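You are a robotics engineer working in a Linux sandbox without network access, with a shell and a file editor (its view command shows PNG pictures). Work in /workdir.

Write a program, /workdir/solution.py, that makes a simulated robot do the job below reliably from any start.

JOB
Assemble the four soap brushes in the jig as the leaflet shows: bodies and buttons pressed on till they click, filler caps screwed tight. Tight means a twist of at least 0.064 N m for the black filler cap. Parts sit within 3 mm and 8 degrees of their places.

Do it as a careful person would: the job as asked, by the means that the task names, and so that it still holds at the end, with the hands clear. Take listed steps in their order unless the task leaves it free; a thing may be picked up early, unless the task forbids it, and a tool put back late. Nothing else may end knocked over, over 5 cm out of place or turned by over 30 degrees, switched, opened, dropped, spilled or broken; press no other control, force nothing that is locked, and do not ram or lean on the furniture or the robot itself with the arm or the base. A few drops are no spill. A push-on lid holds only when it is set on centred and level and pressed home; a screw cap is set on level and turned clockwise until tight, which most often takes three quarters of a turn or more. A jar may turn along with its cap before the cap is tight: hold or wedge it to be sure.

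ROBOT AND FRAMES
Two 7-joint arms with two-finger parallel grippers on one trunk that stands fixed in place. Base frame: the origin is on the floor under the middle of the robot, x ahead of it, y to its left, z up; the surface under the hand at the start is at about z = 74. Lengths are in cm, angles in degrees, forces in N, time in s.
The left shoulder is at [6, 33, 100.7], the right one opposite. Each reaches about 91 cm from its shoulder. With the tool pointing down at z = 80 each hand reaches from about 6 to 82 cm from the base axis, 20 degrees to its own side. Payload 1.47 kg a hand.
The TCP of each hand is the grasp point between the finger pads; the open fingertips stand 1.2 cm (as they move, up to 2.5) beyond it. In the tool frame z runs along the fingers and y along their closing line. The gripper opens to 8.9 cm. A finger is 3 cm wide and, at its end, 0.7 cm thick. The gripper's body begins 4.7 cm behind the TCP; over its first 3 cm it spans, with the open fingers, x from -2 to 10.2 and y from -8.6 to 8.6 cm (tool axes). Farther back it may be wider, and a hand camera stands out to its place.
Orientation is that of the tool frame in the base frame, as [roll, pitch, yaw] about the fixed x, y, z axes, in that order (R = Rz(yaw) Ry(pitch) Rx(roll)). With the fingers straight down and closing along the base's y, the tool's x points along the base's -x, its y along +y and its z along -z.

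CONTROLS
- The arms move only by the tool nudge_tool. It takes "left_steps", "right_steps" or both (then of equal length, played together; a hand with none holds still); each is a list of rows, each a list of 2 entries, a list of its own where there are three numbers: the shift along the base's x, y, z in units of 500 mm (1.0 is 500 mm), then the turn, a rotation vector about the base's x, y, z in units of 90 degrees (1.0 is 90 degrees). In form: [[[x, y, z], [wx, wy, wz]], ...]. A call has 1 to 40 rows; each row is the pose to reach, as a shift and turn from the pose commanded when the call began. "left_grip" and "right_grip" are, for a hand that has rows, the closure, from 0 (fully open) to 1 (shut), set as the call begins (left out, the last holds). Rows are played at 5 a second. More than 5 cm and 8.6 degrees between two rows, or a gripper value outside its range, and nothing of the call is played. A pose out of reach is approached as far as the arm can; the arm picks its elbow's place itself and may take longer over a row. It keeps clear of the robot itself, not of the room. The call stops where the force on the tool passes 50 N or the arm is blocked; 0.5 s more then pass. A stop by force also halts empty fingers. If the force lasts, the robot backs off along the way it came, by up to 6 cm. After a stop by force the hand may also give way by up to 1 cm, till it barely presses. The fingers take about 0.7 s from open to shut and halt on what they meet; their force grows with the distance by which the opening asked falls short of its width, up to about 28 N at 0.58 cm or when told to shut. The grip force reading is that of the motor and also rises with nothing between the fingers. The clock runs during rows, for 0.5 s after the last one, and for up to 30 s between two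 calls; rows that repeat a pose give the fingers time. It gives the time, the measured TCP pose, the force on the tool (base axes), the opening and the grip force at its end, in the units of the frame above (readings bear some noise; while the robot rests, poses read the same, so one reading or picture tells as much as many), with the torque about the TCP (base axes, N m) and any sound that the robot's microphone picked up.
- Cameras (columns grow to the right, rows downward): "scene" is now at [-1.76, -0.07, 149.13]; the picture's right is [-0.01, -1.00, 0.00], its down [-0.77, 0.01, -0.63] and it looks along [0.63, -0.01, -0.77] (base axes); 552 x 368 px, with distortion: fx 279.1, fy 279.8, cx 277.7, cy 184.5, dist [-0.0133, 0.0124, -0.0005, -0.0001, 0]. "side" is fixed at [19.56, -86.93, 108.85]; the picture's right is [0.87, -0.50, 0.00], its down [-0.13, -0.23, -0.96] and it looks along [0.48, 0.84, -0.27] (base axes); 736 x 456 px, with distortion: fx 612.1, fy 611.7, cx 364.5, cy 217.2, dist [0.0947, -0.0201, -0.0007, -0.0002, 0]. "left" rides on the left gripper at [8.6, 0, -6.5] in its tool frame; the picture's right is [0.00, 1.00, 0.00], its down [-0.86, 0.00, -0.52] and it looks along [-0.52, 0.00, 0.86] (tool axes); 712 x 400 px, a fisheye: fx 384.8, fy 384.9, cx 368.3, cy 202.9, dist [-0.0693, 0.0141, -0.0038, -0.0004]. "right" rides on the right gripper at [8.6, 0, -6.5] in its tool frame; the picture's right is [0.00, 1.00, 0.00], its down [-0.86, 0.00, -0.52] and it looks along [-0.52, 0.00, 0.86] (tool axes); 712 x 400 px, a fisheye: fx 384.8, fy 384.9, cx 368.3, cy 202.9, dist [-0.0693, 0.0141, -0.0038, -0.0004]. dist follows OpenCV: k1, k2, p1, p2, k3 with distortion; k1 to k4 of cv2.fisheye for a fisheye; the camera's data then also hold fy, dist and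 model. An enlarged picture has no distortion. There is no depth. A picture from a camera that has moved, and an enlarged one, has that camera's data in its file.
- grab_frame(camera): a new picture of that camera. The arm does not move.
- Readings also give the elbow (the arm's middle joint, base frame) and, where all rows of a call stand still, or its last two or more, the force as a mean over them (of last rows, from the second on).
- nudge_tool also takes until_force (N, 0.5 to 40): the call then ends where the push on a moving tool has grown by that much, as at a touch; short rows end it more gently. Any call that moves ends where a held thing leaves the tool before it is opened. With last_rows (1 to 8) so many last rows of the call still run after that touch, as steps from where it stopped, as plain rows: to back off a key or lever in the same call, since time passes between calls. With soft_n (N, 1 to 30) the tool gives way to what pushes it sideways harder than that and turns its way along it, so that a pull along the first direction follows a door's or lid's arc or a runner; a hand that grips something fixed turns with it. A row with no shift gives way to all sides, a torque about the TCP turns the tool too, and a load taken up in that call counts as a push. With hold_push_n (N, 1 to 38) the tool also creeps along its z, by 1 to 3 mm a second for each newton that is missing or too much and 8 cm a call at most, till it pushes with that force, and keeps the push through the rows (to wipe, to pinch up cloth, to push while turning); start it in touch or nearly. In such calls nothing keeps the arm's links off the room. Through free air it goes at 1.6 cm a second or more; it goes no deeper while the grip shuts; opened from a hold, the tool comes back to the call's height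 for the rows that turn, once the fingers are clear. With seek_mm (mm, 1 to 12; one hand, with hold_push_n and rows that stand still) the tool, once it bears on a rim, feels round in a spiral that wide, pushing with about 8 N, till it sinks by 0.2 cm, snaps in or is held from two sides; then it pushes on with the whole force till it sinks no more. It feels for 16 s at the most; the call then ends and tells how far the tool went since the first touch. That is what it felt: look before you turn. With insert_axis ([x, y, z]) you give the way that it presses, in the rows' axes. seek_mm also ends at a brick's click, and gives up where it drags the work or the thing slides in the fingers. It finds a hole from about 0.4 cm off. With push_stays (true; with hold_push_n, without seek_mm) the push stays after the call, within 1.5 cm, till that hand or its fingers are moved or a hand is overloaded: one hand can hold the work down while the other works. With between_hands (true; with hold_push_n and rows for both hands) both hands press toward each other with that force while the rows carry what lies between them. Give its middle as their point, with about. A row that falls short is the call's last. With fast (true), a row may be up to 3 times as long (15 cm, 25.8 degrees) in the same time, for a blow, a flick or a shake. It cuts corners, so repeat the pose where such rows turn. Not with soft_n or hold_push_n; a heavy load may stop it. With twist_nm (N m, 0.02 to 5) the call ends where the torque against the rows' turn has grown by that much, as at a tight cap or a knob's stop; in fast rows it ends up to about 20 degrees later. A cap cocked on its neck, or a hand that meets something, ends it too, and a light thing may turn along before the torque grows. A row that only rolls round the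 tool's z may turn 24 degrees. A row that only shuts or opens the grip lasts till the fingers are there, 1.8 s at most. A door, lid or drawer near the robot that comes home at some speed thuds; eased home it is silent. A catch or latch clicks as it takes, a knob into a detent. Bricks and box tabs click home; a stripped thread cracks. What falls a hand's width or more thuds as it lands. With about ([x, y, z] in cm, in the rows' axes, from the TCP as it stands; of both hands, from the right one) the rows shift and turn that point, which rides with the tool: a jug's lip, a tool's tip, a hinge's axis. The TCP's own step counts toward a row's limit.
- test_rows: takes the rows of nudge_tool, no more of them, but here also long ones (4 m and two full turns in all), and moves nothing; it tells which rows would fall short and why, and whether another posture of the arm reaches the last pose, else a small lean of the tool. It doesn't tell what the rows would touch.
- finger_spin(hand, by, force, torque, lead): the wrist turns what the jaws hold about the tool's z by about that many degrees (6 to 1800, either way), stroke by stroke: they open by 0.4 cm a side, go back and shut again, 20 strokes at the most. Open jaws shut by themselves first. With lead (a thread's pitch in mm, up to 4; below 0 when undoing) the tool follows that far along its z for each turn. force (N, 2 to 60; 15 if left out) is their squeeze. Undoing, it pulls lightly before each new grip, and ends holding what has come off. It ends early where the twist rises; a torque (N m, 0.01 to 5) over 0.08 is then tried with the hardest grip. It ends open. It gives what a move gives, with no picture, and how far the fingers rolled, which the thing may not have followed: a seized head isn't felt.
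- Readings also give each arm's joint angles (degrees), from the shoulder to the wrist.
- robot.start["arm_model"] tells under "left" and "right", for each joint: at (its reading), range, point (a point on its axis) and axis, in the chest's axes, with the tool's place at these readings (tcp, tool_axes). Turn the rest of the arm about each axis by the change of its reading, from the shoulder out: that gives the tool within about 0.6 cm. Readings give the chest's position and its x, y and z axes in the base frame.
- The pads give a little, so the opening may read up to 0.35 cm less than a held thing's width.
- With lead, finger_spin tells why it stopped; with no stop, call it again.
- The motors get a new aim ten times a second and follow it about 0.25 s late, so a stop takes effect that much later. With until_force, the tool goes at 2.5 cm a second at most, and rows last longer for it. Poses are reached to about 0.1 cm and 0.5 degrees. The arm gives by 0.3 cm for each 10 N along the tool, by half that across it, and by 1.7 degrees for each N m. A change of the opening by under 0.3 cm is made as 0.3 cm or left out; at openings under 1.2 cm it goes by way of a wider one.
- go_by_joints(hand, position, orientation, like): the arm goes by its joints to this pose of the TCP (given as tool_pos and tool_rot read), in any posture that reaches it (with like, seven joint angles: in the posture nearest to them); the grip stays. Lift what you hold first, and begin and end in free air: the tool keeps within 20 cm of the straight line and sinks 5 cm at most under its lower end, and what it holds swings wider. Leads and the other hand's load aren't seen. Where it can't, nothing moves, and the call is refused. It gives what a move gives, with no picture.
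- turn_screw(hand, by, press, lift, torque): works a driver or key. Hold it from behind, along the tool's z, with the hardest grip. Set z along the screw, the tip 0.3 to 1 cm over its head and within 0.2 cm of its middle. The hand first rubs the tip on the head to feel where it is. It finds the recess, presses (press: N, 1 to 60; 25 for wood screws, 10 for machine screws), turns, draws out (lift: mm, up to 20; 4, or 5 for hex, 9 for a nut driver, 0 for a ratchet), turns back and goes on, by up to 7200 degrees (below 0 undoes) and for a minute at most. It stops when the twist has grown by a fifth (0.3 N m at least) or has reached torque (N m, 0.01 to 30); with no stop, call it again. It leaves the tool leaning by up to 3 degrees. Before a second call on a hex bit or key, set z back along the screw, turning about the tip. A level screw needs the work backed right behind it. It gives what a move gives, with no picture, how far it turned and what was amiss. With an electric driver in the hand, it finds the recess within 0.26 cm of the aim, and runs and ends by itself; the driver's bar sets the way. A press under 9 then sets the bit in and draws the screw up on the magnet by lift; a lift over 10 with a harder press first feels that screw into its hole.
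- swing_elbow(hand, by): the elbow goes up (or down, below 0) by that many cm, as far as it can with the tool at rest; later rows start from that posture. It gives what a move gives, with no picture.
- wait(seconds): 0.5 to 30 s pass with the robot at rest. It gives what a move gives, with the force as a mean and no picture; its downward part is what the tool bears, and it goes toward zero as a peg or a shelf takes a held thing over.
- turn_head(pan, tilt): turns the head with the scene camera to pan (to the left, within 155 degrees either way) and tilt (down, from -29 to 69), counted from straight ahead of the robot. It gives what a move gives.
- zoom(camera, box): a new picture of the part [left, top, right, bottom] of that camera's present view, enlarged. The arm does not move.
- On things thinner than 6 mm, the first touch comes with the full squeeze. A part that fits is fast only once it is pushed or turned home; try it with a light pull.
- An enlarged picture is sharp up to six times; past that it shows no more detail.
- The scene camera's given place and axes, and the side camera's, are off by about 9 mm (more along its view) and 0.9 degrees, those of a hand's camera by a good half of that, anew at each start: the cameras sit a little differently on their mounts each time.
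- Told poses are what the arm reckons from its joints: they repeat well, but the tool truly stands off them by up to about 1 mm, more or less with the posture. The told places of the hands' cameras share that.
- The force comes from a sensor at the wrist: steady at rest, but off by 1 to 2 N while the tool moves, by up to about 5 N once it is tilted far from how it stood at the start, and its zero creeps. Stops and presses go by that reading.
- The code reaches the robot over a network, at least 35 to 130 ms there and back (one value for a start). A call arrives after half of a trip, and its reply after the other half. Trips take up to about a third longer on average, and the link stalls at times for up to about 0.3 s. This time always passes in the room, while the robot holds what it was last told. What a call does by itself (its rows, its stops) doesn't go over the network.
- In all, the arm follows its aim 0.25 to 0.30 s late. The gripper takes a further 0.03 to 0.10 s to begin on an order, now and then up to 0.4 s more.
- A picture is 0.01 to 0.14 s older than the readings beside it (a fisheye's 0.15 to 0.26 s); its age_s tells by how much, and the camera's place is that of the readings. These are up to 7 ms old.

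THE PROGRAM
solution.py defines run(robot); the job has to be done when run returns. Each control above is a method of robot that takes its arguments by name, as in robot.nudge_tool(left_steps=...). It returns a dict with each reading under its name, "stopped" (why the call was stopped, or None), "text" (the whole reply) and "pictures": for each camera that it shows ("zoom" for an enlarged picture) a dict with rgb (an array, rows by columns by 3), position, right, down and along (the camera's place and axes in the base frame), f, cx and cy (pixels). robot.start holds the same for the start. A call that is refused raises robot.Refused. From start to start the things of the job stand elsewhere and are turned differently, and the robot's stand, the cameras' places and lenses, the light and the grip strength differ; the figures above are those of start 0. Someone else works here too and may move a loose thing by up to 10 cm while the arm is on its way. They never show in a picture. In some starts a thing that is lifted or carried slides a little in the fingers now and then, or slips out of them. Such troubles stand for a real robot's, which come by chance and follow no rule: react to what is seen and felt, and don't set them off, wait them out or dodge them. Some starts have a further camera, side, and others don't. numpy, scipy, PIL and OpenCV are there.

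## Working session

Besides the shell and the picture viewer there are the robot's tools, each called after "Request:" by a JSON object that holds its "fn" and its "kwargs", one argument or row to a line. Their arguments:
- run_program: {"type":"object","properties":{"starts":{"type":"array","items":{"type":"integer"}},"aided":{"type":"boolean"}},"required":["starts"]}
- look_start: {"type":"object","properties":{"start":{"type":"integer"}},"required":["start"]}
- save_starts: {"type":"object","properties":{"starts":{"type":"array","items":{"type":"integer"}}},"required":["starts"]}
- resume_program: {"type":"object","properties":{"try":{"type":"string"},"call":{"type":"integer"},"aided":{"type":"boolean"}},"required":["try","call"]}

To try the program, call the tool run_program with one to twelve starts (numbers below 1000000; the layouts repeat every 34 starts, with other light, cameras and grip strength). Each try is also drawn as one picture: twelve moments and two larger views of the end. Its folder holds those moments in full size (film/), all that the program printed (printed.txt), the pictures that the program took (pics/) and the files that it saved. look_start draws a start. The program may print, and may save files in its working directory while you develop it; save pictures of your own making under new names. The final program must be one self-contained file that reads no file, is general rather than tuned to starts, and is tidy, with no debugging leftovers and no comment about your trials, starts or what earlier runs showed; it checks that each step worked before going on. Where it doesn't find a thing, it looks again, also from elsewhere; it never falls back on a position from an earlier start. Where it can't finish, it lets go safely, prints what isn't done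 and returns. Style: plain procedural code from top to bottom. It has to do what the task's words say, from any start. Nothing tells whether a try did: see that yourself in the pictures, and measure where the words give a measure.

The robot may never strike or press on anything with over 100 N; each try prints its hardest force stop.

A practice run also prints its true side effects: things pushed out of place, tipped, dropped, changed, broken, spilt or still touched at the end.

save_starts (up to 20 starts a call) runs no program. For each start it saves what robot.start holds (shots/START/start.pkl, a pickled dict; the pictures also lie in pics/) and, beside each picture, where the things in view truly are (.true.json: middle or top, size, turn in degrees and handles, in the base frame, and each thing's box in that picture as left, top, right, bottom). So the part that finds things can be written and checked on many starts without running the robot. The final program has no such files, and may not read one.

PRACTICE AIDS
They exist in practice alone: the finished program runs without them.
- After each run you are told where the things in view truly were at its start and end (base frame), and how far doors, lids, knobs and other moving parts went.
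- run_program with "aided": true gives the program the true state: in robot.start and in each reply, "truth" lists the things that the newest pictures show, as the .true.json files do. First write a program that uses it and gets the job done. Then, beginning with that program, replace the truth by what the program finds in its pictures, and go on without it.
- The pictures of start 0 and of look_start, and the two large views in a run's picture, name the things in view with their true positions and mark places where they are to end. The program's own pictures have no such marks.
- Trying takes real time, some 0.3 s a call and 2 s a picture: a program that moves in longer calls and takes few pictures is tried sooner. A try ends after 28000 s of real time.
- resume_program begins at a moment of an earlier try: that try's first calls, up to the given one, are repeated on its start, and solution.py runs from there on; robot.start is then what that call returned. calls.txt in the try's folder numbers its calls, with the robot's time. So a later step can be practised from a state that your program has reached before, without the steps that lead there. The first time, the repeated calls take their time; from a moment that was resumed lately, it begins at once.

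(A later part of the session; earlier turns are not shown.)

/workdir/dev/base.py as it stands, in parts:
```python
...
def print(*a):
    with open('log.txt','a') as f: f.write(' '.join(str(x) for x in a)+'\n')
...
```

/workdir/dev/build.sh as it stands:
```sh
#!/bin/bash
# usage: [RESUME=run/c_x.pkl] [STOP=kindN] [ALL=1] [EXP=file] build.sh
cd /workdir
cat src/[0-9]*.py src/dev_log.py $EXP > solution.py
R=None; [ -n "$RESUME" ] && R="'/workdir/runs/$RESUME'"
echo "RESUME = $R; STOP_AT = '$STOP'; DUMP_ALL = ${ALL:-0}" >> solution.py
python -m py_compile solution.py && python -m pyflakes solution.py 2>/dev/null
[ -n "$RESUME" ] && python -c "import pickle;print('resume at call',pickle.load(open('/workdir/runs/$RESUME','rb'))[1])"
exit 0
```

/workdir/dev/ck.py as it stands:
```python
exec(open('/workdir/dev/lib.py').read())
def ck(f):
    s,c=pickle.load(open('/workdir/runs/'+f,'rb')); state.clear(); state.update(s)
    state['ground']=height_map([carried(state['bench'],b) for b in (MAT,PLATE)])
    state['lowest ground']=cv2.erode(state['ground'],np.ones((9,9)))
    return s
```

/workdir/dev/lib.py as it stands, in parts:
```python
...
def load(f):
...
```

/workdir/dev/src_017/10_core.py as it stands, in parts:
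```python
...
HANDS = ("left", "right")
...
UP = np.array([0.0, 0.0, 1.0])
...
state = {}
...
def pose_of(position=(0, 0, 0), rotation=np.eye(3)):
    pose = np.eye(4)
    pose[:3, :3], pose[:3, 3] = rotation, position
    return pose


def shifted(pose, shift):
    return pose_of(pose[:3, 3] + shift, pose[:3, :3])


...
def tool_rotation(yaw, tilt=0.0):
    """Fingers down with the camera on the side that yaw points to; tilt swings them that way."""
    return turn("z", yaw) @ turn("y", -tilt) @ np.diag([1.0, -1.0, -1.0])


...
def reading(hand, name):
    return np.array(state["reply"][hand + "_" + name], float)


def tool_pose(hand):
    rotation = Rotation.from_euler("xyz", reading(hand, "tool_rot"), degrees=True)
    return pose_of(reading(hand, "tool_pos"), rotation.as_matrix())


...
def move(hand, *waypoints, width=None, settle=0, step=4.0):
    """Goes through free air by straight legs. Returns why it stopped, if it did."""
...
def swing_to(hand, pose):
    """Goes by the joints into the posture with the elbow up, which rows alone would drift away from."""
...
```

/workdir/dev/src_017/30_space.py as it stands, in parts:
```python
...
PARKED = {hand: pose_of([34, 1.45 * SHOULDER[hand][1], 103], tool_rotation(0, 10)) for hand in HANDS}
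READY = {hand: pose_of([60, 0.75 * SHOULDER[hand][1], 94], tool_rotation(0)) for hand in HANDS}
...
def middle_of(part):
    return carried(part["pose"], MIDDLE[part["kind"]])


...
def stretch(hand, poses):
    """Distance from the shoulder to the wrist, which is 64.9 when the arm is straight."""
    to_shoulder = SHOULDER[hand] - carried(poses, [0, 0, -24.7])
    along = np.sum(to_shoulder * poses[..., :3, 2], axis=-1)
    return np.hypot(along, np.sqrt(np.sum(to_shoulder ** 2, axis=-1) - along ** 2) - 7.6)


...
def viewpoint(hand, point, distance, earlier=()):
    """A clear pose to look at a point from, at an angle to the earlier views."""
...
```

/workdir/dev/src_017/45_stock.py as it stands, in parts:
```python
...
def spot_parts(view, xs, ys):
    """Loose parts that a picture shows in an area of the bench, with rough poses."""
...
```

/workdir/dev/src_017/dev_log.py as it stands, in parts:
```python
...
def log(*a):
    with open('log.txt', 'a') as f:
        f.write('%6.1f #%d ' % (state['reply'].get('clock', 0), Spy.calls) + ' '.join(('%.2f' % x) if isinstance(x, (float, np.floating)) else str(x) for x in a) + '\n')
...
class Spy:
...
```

View /tmp/v.png

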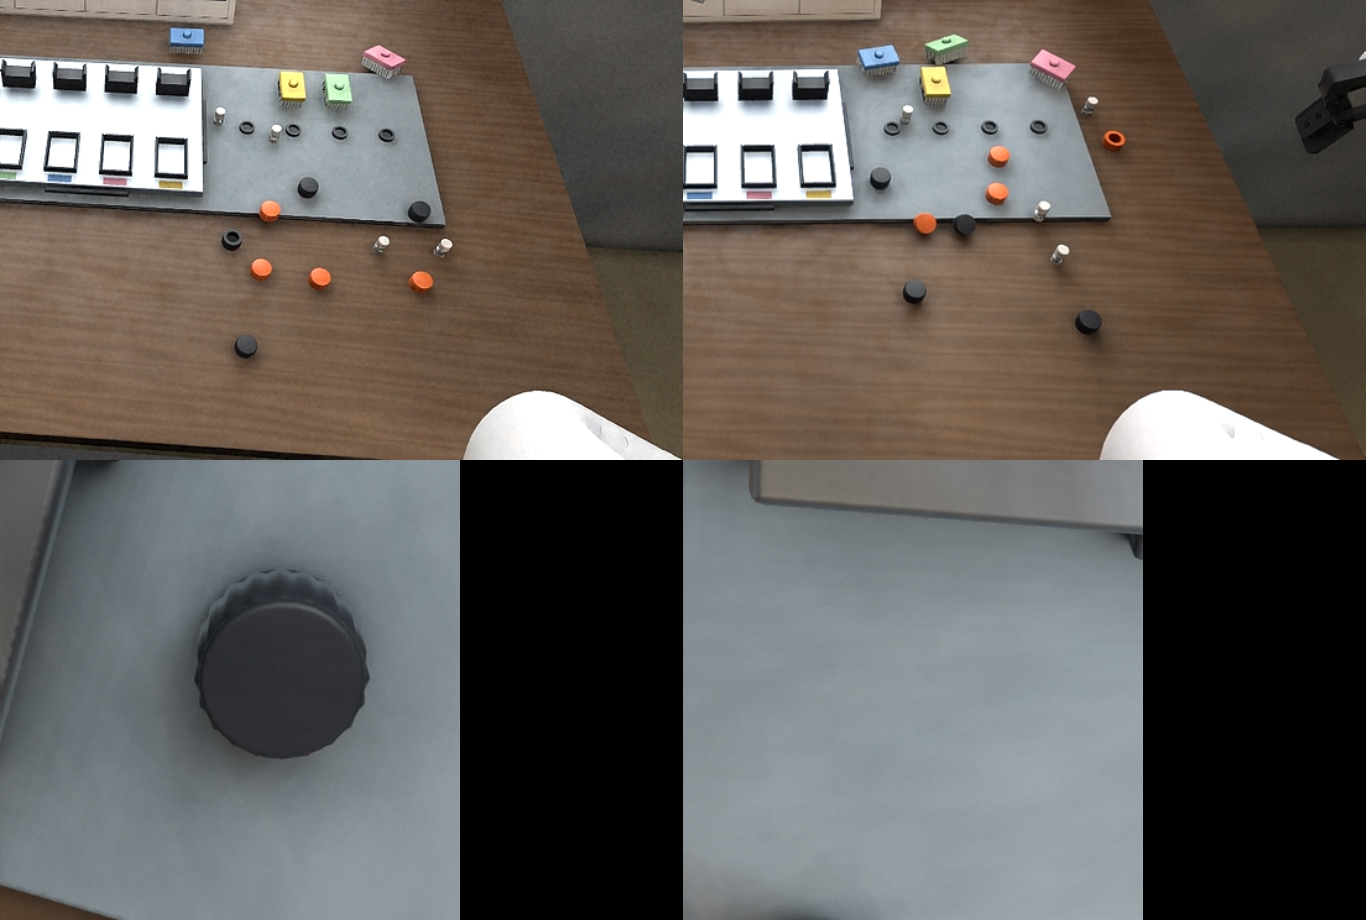

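```bash
cd /workdir && cat > dev/x5.py <<'EOF'
exec(open('/workdir/dev/ck.py').read())
s0=pickle.load(open('/workdir/shots/0/start.pkl','rb'))
m=s0['arm_model']['right']
for j in (m['joints'] if 'joints' in m else m): print(j)
print({k:v for k,v in m.items() if k!='joints'} if isinstance(m,dict) else '')
for r in ('017_start8','017_start20'):
    d=load('/workdir/runs/%s/d001_survey.pkl'%r)
    for p in spot_parts(d['views'][0],d['xs'],d['ys']):
        if p['kind']=='cap' and middle_of(p)[0]<38:
            q=middle_of(p); print(r,q,'%.2f'%p['score'],[viewpoint(h,q,17) is not None for h in HANDS])
EOF
python dev/x5.py; ls dev
```

```text
at
range
point
axis
slides
tcp
tool_axes
{'at': [62.83, -35.18, -45.21, 125.34, -24.4, 81.82, -152.99], 'range': [[-175.0, 175.0], [-116.0, 118.0], [-175.0, 175.0], [-3.0, 181.0], [-175.0, 175.0], [-95.0, 178.0], [-175.0, 175.0]], 'point': [[6.0, -33.0, 0.0], [6.0, -33.0, 0.0], [-1.71, -48.02, 23.95], [2.99, -47.03, 26.08], [35.53, -34.01, 28.22], [35.53, -34.01, 28.22], [42.31, -30.55, 18.52]], 'axis': [[0.0, 0.0, 1.0], [-0.8897, 0.4566, 0.0], [-0.2631, -0.5126, 0.8173], [-0.362, 0.8377, 0.4089], [0.8817, 0.4501, -0.1415], [-0.4547, 0.8907, 0.0], [0.0007, 0.0004, -1.0]], 'slides': [False, False, False, False, False, False, False], 'tcp': [42.32, -30.55, 3.54], 'tool_axes': [[-1.0, -0.0006, -0.0007], [-0.0006, 1.0, 0.0004], [0.0007, 0.0004, -1.0]]}
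017_start8 [ 27.92 -13.61  74.62] 0.92 [True, False]
017_start20 [ 32.19 -36.48  74.63] 0.98 [True, False]
017_start20 [ 35.4  -19.37  74.63] 0.83 [True, True]
base.py
build.sh
cal1.py
ck.py
d1.py
e1.py
e2.py
e3.py
e4.py
e5.py
e6.py
e7.py
err0.pkl
fit1.py
fit2.py
jigs.pkl
lib.py
log.sh
mont.py
off.py
plan1.py
show.py
spot.py
src_015
src_017
tri.py
truth.py
tune.py
x1.py
x2.py
x3.py
x4.py
x5.py
```

```bash
cd /workdir && cat > dev/e8.py <<'EOF'

def run(robot):
    robot = Spy(robot)
    cameras = HANDS + ("scene",)
    state.update(robot=robot, reply=robot.start, clicked=False, busy=None)
    state["aim"] = {hand: tool_pose(hand) for hand in HANDS}
    state["trust"] = {hand: 2 for hand in HANDS}
    for hand in HANDS:
        move(hand, PARKED[hand]); swing_to(hand, PARKED[hand])
    hand = 'right'
    for x, y, yaw, tilt in ((36, -36, 0, 0), (32, -36, 0, 0), (28, -33, 0, 0), (24, -33, 0, 0), (20, -33, 0, 0), (28, -14, 40, 0), (24, -14, 45, 0), (20, -14, 45, 0), (20, -5, 60, 0), (28, -45, -30, 0), (28, -33, 90, 0), (28, -33, -90, 0), (30, -33, 0, -25), (45, -33, 0, 45), (40, -33, 0, 45)):
        swing_to(hand, READY[hand])
        goal = pose_of([x, y, 81], tool_rotation(yaw, tilt))
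        r = move(hand, shifted(goal, 6 * UP), goal, settle=2)
        log('TEST', x, y, yaw, tilt, 'stretch %.1f' % stretch(hand, goal), r, tool_pose(hand)[:3, 3] - goal[:3, 3], reading(hand, 'joint angles'), reading(hand, 'elbow'))
        move(hand, shifted(state['aim'][hand], 8 * UP)); move(hand, READY[hand])
EOF
EXP=dev/e8.py dev/build.sh
```

```text
(no output)
```

Request:
{"fn": "run_program", "kwargs": {
  "starts": [3]
}}

```text
start 3: the program ran to its end; ended at 162 s after 66 calls; force stops 0; side effects: none; picture: runs/018_start3/film.png
truly, at the start (base frame, cm): green bristle pad middle [76.8, -28.8, 75.8], turned -102.0 degrees; pump plunger middle [58.0, 0.0, 75.2], turned 21.0 degrees; blue bristle pad middle [87.9, -4.9, 75.3], turned -46.0 degrees; pump plunger middle [73.6, -13.2, 76.1], turned 119.0 degrees; pink bristle pad middle [77.5, -15.6, 76.2], turned 3.0 degrees; pump plunger middle [50.7, 1.0, 75.2], turned -15.0 degrees; yellow bristle pad middle [84.9, -21.5, 75.8], turned -94.0 degrees; pump plunger middle [67.4, -25.3, 76.1], turned -90.0 degrees; green brush body middle [71.3, 45.7, 76.3], turned -90.0 degrees; orange button middle [67.8, -5.0, 75.5], turned -90.0 degrees; black filler cap middle [58.9, -3.8, 75.2], turned -1.0 degrees; blue brush body middle [71.3, 33.7, 76.3], turned -90.0 degrees; orange button middle [68.9, -12.0, 75.5], turned 26.0 degrees; black filler cap middle [54.2, -7.4, 74.7], turned 35.0 degrees; pink brush body middle [71.3, 51.7, 76.3], turned -90.0 degrees; orange button middle [58.3, -12.8, 74.6], turned 90.0 degrees
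truly, at the end (base frame, cm): green bristle pad middle [76.8, -28.8, 75.8], turned -102.0 degrees; pump plunger middle [58.0, 0.0, 75.2], turned 21.0 degrees; blue bristle pad middle [87.9, -4.9, 75.3], turned -46.0 degrees; pump plunger middle [73.6, -13.2, 76.1], turned 119.0 degrees; pink bristle pad middle [77.5, -15.6, 76.2], turned 3.0 degrees; pump plunger middle [50.7, 1.0, 75.2], turned -15.0 degrees; yellow bristle pad middle [84.9, -21.5, 75.8], turned -94.0 degrees; pump plunger middle [67.4, -25.3, 76.1], turned -90.0 degrees; green brush body middle [71.3, 45.7, 76.3], turned -90.0 degrees; orange button middle [67.8, -5.0, 75.5], turned -90.0 degrees; black filler cap middle [58.9, -3.8, 75.2], turned -1.0 degrees; blue brush body middle [71.3, 33.7, 76.3], turned -90.0 degrees; orange button middle [68.9, -12.0, 75.5], turned 26.0 degrees; black filler cap middle [54.2, -7.4, 74.7], turned 35.0 degrees; pink brush body middle [71.3, 51.7, 76.3], turned -90.0 degrees; orange button middle [58.3, -12.8, 74.6], turned 90.0 degrees
```

```bash
cd /workdir && grep -E "TEST|SHORT|STOP|REFUSED" runs/018_start3/log.txt | cut -c8-190
```

```text
#8 TEST 36 -36 0 0 stretch 23.1 None [-0.06 -0.01  0.01] [  0.6 -15.2  -6.9 162.5  -3.7  32.4  -3.3] [  3.31 -33.69 130.31]
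#12 TEST 32 -36 0 0 stretch 19.2 None [-0.08  0.01 -0.01] [ -1.2 -24.3  -6.8 169.8  -4.5  34.5  -3.7] [ -1.28 -33.51 129.52]
#16 TEST 28 -33 0 0 stretch 15.2 None [-0.08 -0.04  0.04] [  2.4 -36.8  -3.3 177.4  -3.6  39.4   2.5] [ -7.3  -33.91 127.3 ]
#20 TEST 24 -33 0 0 stretch 11.5 None [0.02 0.03 0.  ] [ 33.2 -68.9 -54.1 181.  -54.3  67.9  34. ] [-13.59 -50.9  114.12]
#24       SHORT [0.12 0.07 2.94] [ 0.1 -0.1  0.1] [  48.  -115.7  -59.1  181.2  -58.7  115.    49. ]
#24 TEST 20 -33 0 0 stretch 8.1 fell short [0.12 0.07 2.94] [  48.  -115.7  -59.1  181.2  -58.7  115.    49. ] [ -9.09 -56.51  90.41]
#28 TEST 28 -14 40 0 stretch 22.0 None [-0.02  0.03  0.  ] [ 26.9 -17.6  15.8 164.1   8.6  33.2  -5.2] [  1.7  -33.59 130.21]
#32 TEST 24 -14 45 0 stretch 19.2 None [-0.06 -0.05  0.06] [ 31.7 -25.3  17.9 169.6  13.7  35.3  -8. ] [ -1.71 -35.81 129.31]
#36 TEST 20 -14 45 0 stretch 16.8 None [-0.06 -0.05 -0.03] [ 37.8 -33.   21.3 174.3  18.9  38.1  -4.2] [ -4.49 -38.8  127.9 ]
#40 TEST 20 -5 60 0 stretch 24.2 None [-0.09  0.02  0.01] [ 36.8 -14.   28.9 159.7  12.3  33.4  -5.3] [  2.4  -32.5  130.19]
#44 TEST 28 -45 -30 0 stretch 18.2 None [-0.06 -0.03 -0.02] [-14.9 -28.4 -17.8 172.  -14.2  35.6  10.8] [ -3.59 -32.1  128.81]
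#48 TEST 28 -33 90 0 stretch 15.2 None [-0.06  0.06  0.06] [  8.  -37.1 -11.2 177.2 -10.8  40.1 -82.6] [ -7.31 -35.91 127.21]
#52 TEST 28 -33 -90 0 stretch 15.2 None [ 0.01 -0.01 -0.05] [ -2.5 -35.9   3.5 177.    3.5  39.3  87.6] [ -6.9  -32.1  127.49]
#56 TEST 30 -33 0 -25 stretch 28.2 None [ 0.05  0.02 -0.02] [  4.   -6.7  -4.  152.2  -0.6  59.5   0.4] [  7.81 -33.2  130.4 ]
#60 TEST 45 -33 0 45 stretch 17.9 None [-0.06  0.06  0.02] [-25.   15.4  26.7 172.3   6.7 -51.8  -8.4] [ 18.19 -36.12 127.68]
#64 TEST 40 -33 0 45 stretch 13.5 None [-0.01 -0.04 -0.06] [  57.1  -36.7  -80.   168.2 -150.7   26.3  114.1] [  1.18 -49.91 124.72]
```

```bash
cd /workdir && sed -n 22,26p runs/018_start3/calls.txt | cut -c1-400; grep -rh "short" runs/00[0-9]_*/printed.txt runs/01[0-4]_*/log.txt 2>/dev/null | cut -c1-250 | head -5; grep -h "peck plunger (0, 0)" runs/01[57]_start*/log.txt | awk '{print $8}' | sort -n | uniq -c | tr '\n' ' '; for r in runs/01[57]_start*; do grep -A6 -E "peck plunger \(0, 0\) height 1\.(4[3-9]|5)" $r/log.txt | grep -E "peck|support" | cut -c8-140 | head -3; done
```

```text
22 51.9 s nudge_tool
23 55.1 s go_by_joints
24 59.0 s nudge_tool
25 60.6 s nudge_tool
26 64.0 s nudge_tool
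t=4.4 left p=[59.56, -0.02, 90.91] r=[-179.8, -20.0, 179.8] F=[0.3, 0.0, 0.2] T=[-0.02, 0.03, 0.01] w=8.88 ff=0.1 j=[27.3, 64.6, 1.7, 25.2, 8.3, 107.7, -150.6] stop=None ['left hand out of reach, approached as far as the arm can: row 4 (row 4: the ar
t=10.5 left p=[56.49, 4.48, 92.56] r=[179.9, 0.0, 115.6] F=[0.3, -0.3, 0.0] T=[0.02, 0.04, 0.01] w=8.88 ff=0.0 j=[-19.6, 87.7, 112.5, 87.7, -88.6, 112.6, -175.5] stop=None ['left hand out of reach, approached as far as the arm can: row 3 (row 3: join
t=11.3 left p=[56.48, 4.51, 92.61] r=[179.8, -0.1, 115.8] F=[0.0, -0.3, -0.3] T=[0.03, 0.0, 0.01] w=8.88 ff=0.0 j=[-19.6, 87.5, 112.5, 87.7, -88.5, 112.6, -175.3] stop=None ['left hand out of reach, approached as far as the arm can: row 1 (row 1: joi
t=12.1 left p=[56.47, 4.51, 92.6] r=[179.8, -0.1, 115.8] F=[-0.3, -0.3, -0.2] T=[0.03, -0.05, 0.01] w=8.88 ff=0.1 j=[-19.6, 87.5, 112.5, 87.7, -88.5, 112.6, -175.3] stop=None ['left hand out of reach, approached as far as the arm can: row 1 (row 1: j
t=13.3 left p=[61.41, 2.69, 91.52] r=[-179.4, -6.1, 127.0] F=[0.5, 0.3, 0.1] T=[-0.04, 0.07, 0.01] w=8.88 ff=0.0 j=[-5.2, 80.3, 103.5, 61.1, -86.6, 112.6, -175.2] stop=None ['left hand out of reach, approached as far as the arm can: row 2 (row 2: joi
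      1 0.91       1 0.99       1 1.02       1 1.03       2 1.04       1 1.06       4 1.07       2 1.08       3 1.09       4 1.10       3 1.11       4 1.12       2 1.13       1 1.14       2 1.15       2 1.16       1 1.17       1 1.18       3 1.20       3 1.21       2 1.22       1 1.23       4 1.24       8 1.25       3 1.26       7 1.27       2 1.28       6 1.29       5 1.30       6 1.31       1 1.32       1 1.34       1 1.35       1 1.36       1 1.37       1 1.44       1 1.49       2 1.50       1 1.51       1 1.53       1 1.55       1 2.07       1 2.35 #620 peck plunger (0, 0) height 1.53 gave way [-1.79 -1.15]
#623 support [66.26  4.76 78.3 ] tilt 0.0 dir -160 yaw 0.1 moved [ 0.25  0.09 -0.  ] share 0.89 | err [ 0.11 -6.43  0.1 ] true tilt 0
#632 peck plunger (0, 0) height 1.49 gave way [-1.86 -1.05]
#533 peck plunger (0, 0) height 1.44 gave way [ 0.06 -0.02]
#536 support [54.91  4.55 78.21] tilt 0.0 dir 8 yaw 0.2 moved [-1.07 -0.06  0.  ] share 0.61 | err [-1.04 -6.73  0.01] true tilt 0 ya
```

```bash
cd /workdir; ls; ls src dev; wc -l src/*.py; cat src/0*.py src/10_core.py
```

```text
__pycache__
dev
pics
runs
shots
solution.py
src
start0
v
dev:
base.py
build.sh
cal1.py
ck.py
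d1.py
e1.py
e2.py
e3.py
e4.py
e5.py
e6.py
e7.py
e8.py
err0.pkl
fit1.py
fit2.py
jigs.pkl
lib.py
log.sh
mont.py
off.py
plan1.py
show.py
spot.py
src_015
src_017
tri.py
truth.py
tune.py
x1.py
x2.py
x3.py
x4.py
x5.py

src:
10_core.py
20_camera.py
30_space.py
35_shapes.py
40_bench.py
45_stock.py
50_plan.py
60_hands.py
65_seat.py
70_run.py
dev_log.py
  206 src/10_core.py
  191 src/20_camera.py
  199 src/30_space.py
  253 src/35_shapes.py
   91 src/40_bench.py
  174 src/45_stock.py
  155 src/50_plan.py
  148 src/60_hands.py
  220 src/65_seat.py
   75 src/70_run.py
   75 src/dev_log.py
 1787 total
"""Assembles four soap brushes in their jig, in the order of the leaflet.

Lengths are in cm, angles in degrees, forces in N. A pose is a 4 x 4 matrix. The jig's frame has
its origin on the plate in the middle of the row of pockets, with x toward the cradles. A part's
frame has its origin in the middle of its underside (a body's: under its bore), with z upward.
"""
import cv2
import numpy as np
from scipy import ndimage
from scipy.optimize import least_squares
from scipy.spatial.transform import Rotation

HANDS = ("left", "right")
SHOULDER = {"left": np.array([6.0, 33.0, 100.7]), "right": np.array([6.0, -33.0, 100.7])}
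FULL_OPENING = 8.88
UP = np.array([0.0, 0.0, 1.0])
HUES = {"green": 122.0, "blue": 211.0, "pink": 341.0, "yellow": 49.0, "orange": 17.0}
BRUSH_COLOURS = ("green", "blue", "pink", "yellow")
KINDS = ("pad", "body", "plunger", "button", "cap")
ROUND = {"plunger": "white", "button": "orange", "cap": "black"}

TABLE_Z = 74.0
PLATE_HEIGHT = 2.1
MAT_HEIGHT = 0.9
STATION_Y = (9.9, 3.3, -3.3, -9.9)
LABEL_X = -3.72
NECK_X = 11.2

state = {}


# ---------------------------------------------------------------- geometry

def turn(axis, angle):
    """Rotation matrix about a named base axis or about a vector."""
    if isinstance(axis, str):
        axis = np.eye(3)["xyz".index(axis)]
    return Rotation.from_rotvec(np.asarray(axis, float) * angle, degrees=True).as_matrix()


def pose_of(position=(0, 0, 0), rotation=np.eye(3)):
    pose = np.eye(4)
    pose[:3, :3], pose[:3, 3] = rotation, position
    return pose


def shifted(pose, shift):
    return pose_of(pose[:3, 3] + shift, pose[:3, :3])


def inverse(pose):
    return np.linalg.inv(pose)


def carried(pose, points):
    """Points given in a frame, expressed outside it. Takes one pose or a stack of them."""
    points = np.asarray(points, float)
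    origin = pose[..., :3, 3] if points.ndim == 1 else pose[..., None, :3, 3]
    return points @ np.swapaxes(pose[..., :3, :3], -1, -2) + origin


def unit(vectors):
    return vectors / np.maximum(np.linalg.norm(vectors, axis=-1, keepdims=True), 1e-9)


def wrap(angle):
    return (angle + 180.0) % 360.0 - 180.0


def heading(vectors):
    return np.degrees(np.arctan2(vectors[..., 1], vectors[..., 0]))


def angle_between(first, second):
    return np.degrees(np.arccos(np.clip(np.sum(first * second, axis=-1), -1.0, 1.0)))


def rotation_vector(rotation):
    return Rotation.from_matrix(rotation).as_rotvec(degrees=True)


def tool_rotation(yaw, tilt=0.0):
    """Fingers down with the camera on the side that yaw points to; tilt swings them that way."""
    return turn("z", yaw) @ turn("y", -tilt) @ np.diag([1.0, -1.0, -1.0])


def fingertip(width):
    """How far the fingertips stand beyond the TCP at an opening."""
    return np.interp(width, [0, 1.2, 2.2, 3.2, 4, 5, 7, FULL_OPENING],
                     [2.46, 2.53, 2.53, 2.5, 2.44, 2.27, 1.89, 1.24])


CAMERA_MOUNT = pose_of([8.62, 0.0, -6.45], turn("y", -31.2) @ turn("z", 90))


# ---------------------------------------------------------------- moving the arms

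def command(name, **arguments):
    state["reply"] = getattr(state["robot"], name)(**arguments)
    return state["reply"]


def reading(hand, name):
    return np.array(state["reply"][hand + "_" + name], float)


def tool_pose(hand):
    rotation = Rotation.from_euler("xyz", reading(hand, "tool_rot"), degrees=True)
    return pose_of(reading(hand, "tool_pos"), rotation.as_matrix())


def rows_for(poses, base):
    return [[((pose[:3, 3] - base[:3, 3]) / 50).tolist(),
             (rotation_vector(pose[:3, :3] @ base[:3, :3].T) / 90).tolist()] for pose in poses]


def play(hand, poses, width=None, loaded=False, **options):
    """Plays poses as rows and keeps track of the commanded pose. Returns why it stopped, if so."""
    if width is not None:
        options[hand + "_grip"] = float(np.clip(1 - width / FULL_OPENING, 0, 1))
    options[hand + "_steps"] = rows_for(poses, state["aim"][hand])
    reply = command("nudge_tool", **options)
    state["clicked"] |= "heard: snap" in reply["text"]
    error = tool_pose(hand)[:3, 3] - poses[-1][:3, 3]
    twist = rotation_vector(tool_pose(hand)[:3, :3] @ poses[-1][:3, :3].T)
    bend = loaded * np.linalg.norm(reading(hand, "contact_force")) / 25
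    if reply["stopped"] or np.linalg.norm(error) > 0.5 + bend or np.linalg.norm(twist) > 4 + 2 * bend:
        if not reply["stopped"]: log("      SHORT", error, twist, reading(hand, "joint angles"))  # DEV
        state["aim"][hand], state["trust"][hand] = tool_pose(hand), 1
        return reply["stopped"] or "fell short"
    state["aim"][hand] = poses[-1]
    if not loaded:
        state["trust"][hand] = min(state["trust"][hand] + 1, 4)
        share = 1 / state["trust"][hand]
        state["aim"][hand] = pose_of(poses[-1][:3, 3] + share * error,
                                     turn(twist, share / 2) @ poses[-1][:3, :3])
    return None


def lean_and_yaw(pose):
    """Splits the tool's orientation into a lean (a level rotation vector) and a yaw."""
    axis = np.cross(-UP, pose[:3, 2])
    lean = unit(axis) * angle_between(-UP, pose[:3, 2])
    return lean, heading(turn(lean, -1) @ pose[:3, 0])


def between(hand, start, end, step=4.0, wrist=0.0):
    """Rows from start to end. The yaw goes the way round that keeps the last joint in range."""
    (lean0, yaw0), (lean1, yaw1) = lean_and_yaw(start), lean_and_yaw(end)
    bearing0, bearing1 = (heading(pose[:3, 3] - SHOULDER[hand]) for pose in (start, end))
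    yaw0 = bearing0 + wrist + wrap(yaw0 - bearing0 - wrist)
    yaw1 = bearing1 + wrap(yaw1 - bearing1)
    if abs(wrap(yaw1 - yaw0)) < 20:
        yaw1 = yaw0 + wrap(yaw1 - yaw0)
    way = end[:3, 3] - start[:3, 3]
    count = int(max(np.linalg.norm(way) / step,
                    np.hypot(np.linalg.norm(lean1 - lean0), yaw1 - yaw0) / 7.5)) + 1
    return [pose_of(start[:3, 3] + way * share,
                    turn(lean0 + (lean1 - lean0) * share, 1)
                    @ tool_rotation(yaw0 + (yaw1 - yaw0) * share))
            for share in np.arange(1, count + 1) / count]


def move(hand, *waypoints, width=None, settle=0, step=4.0):
    """Goes through free air by straight legs. Returns why it stopped, if it did."""
    wrist = reading(hand, "joint angles")[6] * (1 if hand == "left" else -1)
    poses, start = [], state["aim"][hand]
    for waypoint in waypoints:
        leg = between(hand, start, waypoint, step, wrist if abs(wrist) > 120 else 0.0)
        if len(leg) > 2:
            leg = (between(hand, start, leg[0], step / 2, wrist) + leg[1:-1]
                   + between(hand, leg[-2], waypoint, step / 2.5))
        poses += leg
        start = waypoint
    poses += [start] * settle
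    while poses:
        turns = [np.linalg.norm(row[1]) for row in rows_for(poses[:40], state["aim"][hand])]
        count = next((index for index, size in enumerate(turns) if size > 1.8), len(turns))
        stopped = play(hand, poses[:count], width)
        if stopped:
            return stopped
        poses = poses[count:]
    return None


def swing_to(hand, pose):
    """Goes by the joints into the posture with the elbow up, which rows alone would drift away from."""
    side, bearing = (1 if hand == "right" else -1), heading(pose[:3, 3] - SHOULDER[hand])
    like = [side * bearing, 0, 0, 120, 0, 70, side * wrap(bearing - lean_and_yaw(pose)[1])]
    try:
        command("go_by_joints", hand=hand, position=pose[:3, 3].tolist(), like=[float(angle) for angle in like],
                orientation=Rotation.from_matrix(pose[:3, :3]).as_euler("xyz", degrees=True).tolist())
        log("      swing", hand, tool_pose(hand)[:3, 3], reading(hand, "joint angles"))
        state["aim"][hand], state["trust"][hand] = tool_pose(hand), 1
    except state["robot"].Refused:
        log("      SWING REFUSED", hand, tool_pose(hand)[:3, 3], reading(hand, "joint angles"), traceback.format_exc()[-200:])
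        move(hand, pose)


def wound_up(hand, limits):
    """Whether one of the four joints that turn about the arm's length has gone beyond its limit."""
    return np.any(np.abs(reading(hand, "joint angles")[::2]) > limits)


def set_width(hand, width):
    return play(hand, [state["aim"][hand]], width, loaded=True)cat: 'src/0*.py': No such file or directory
```

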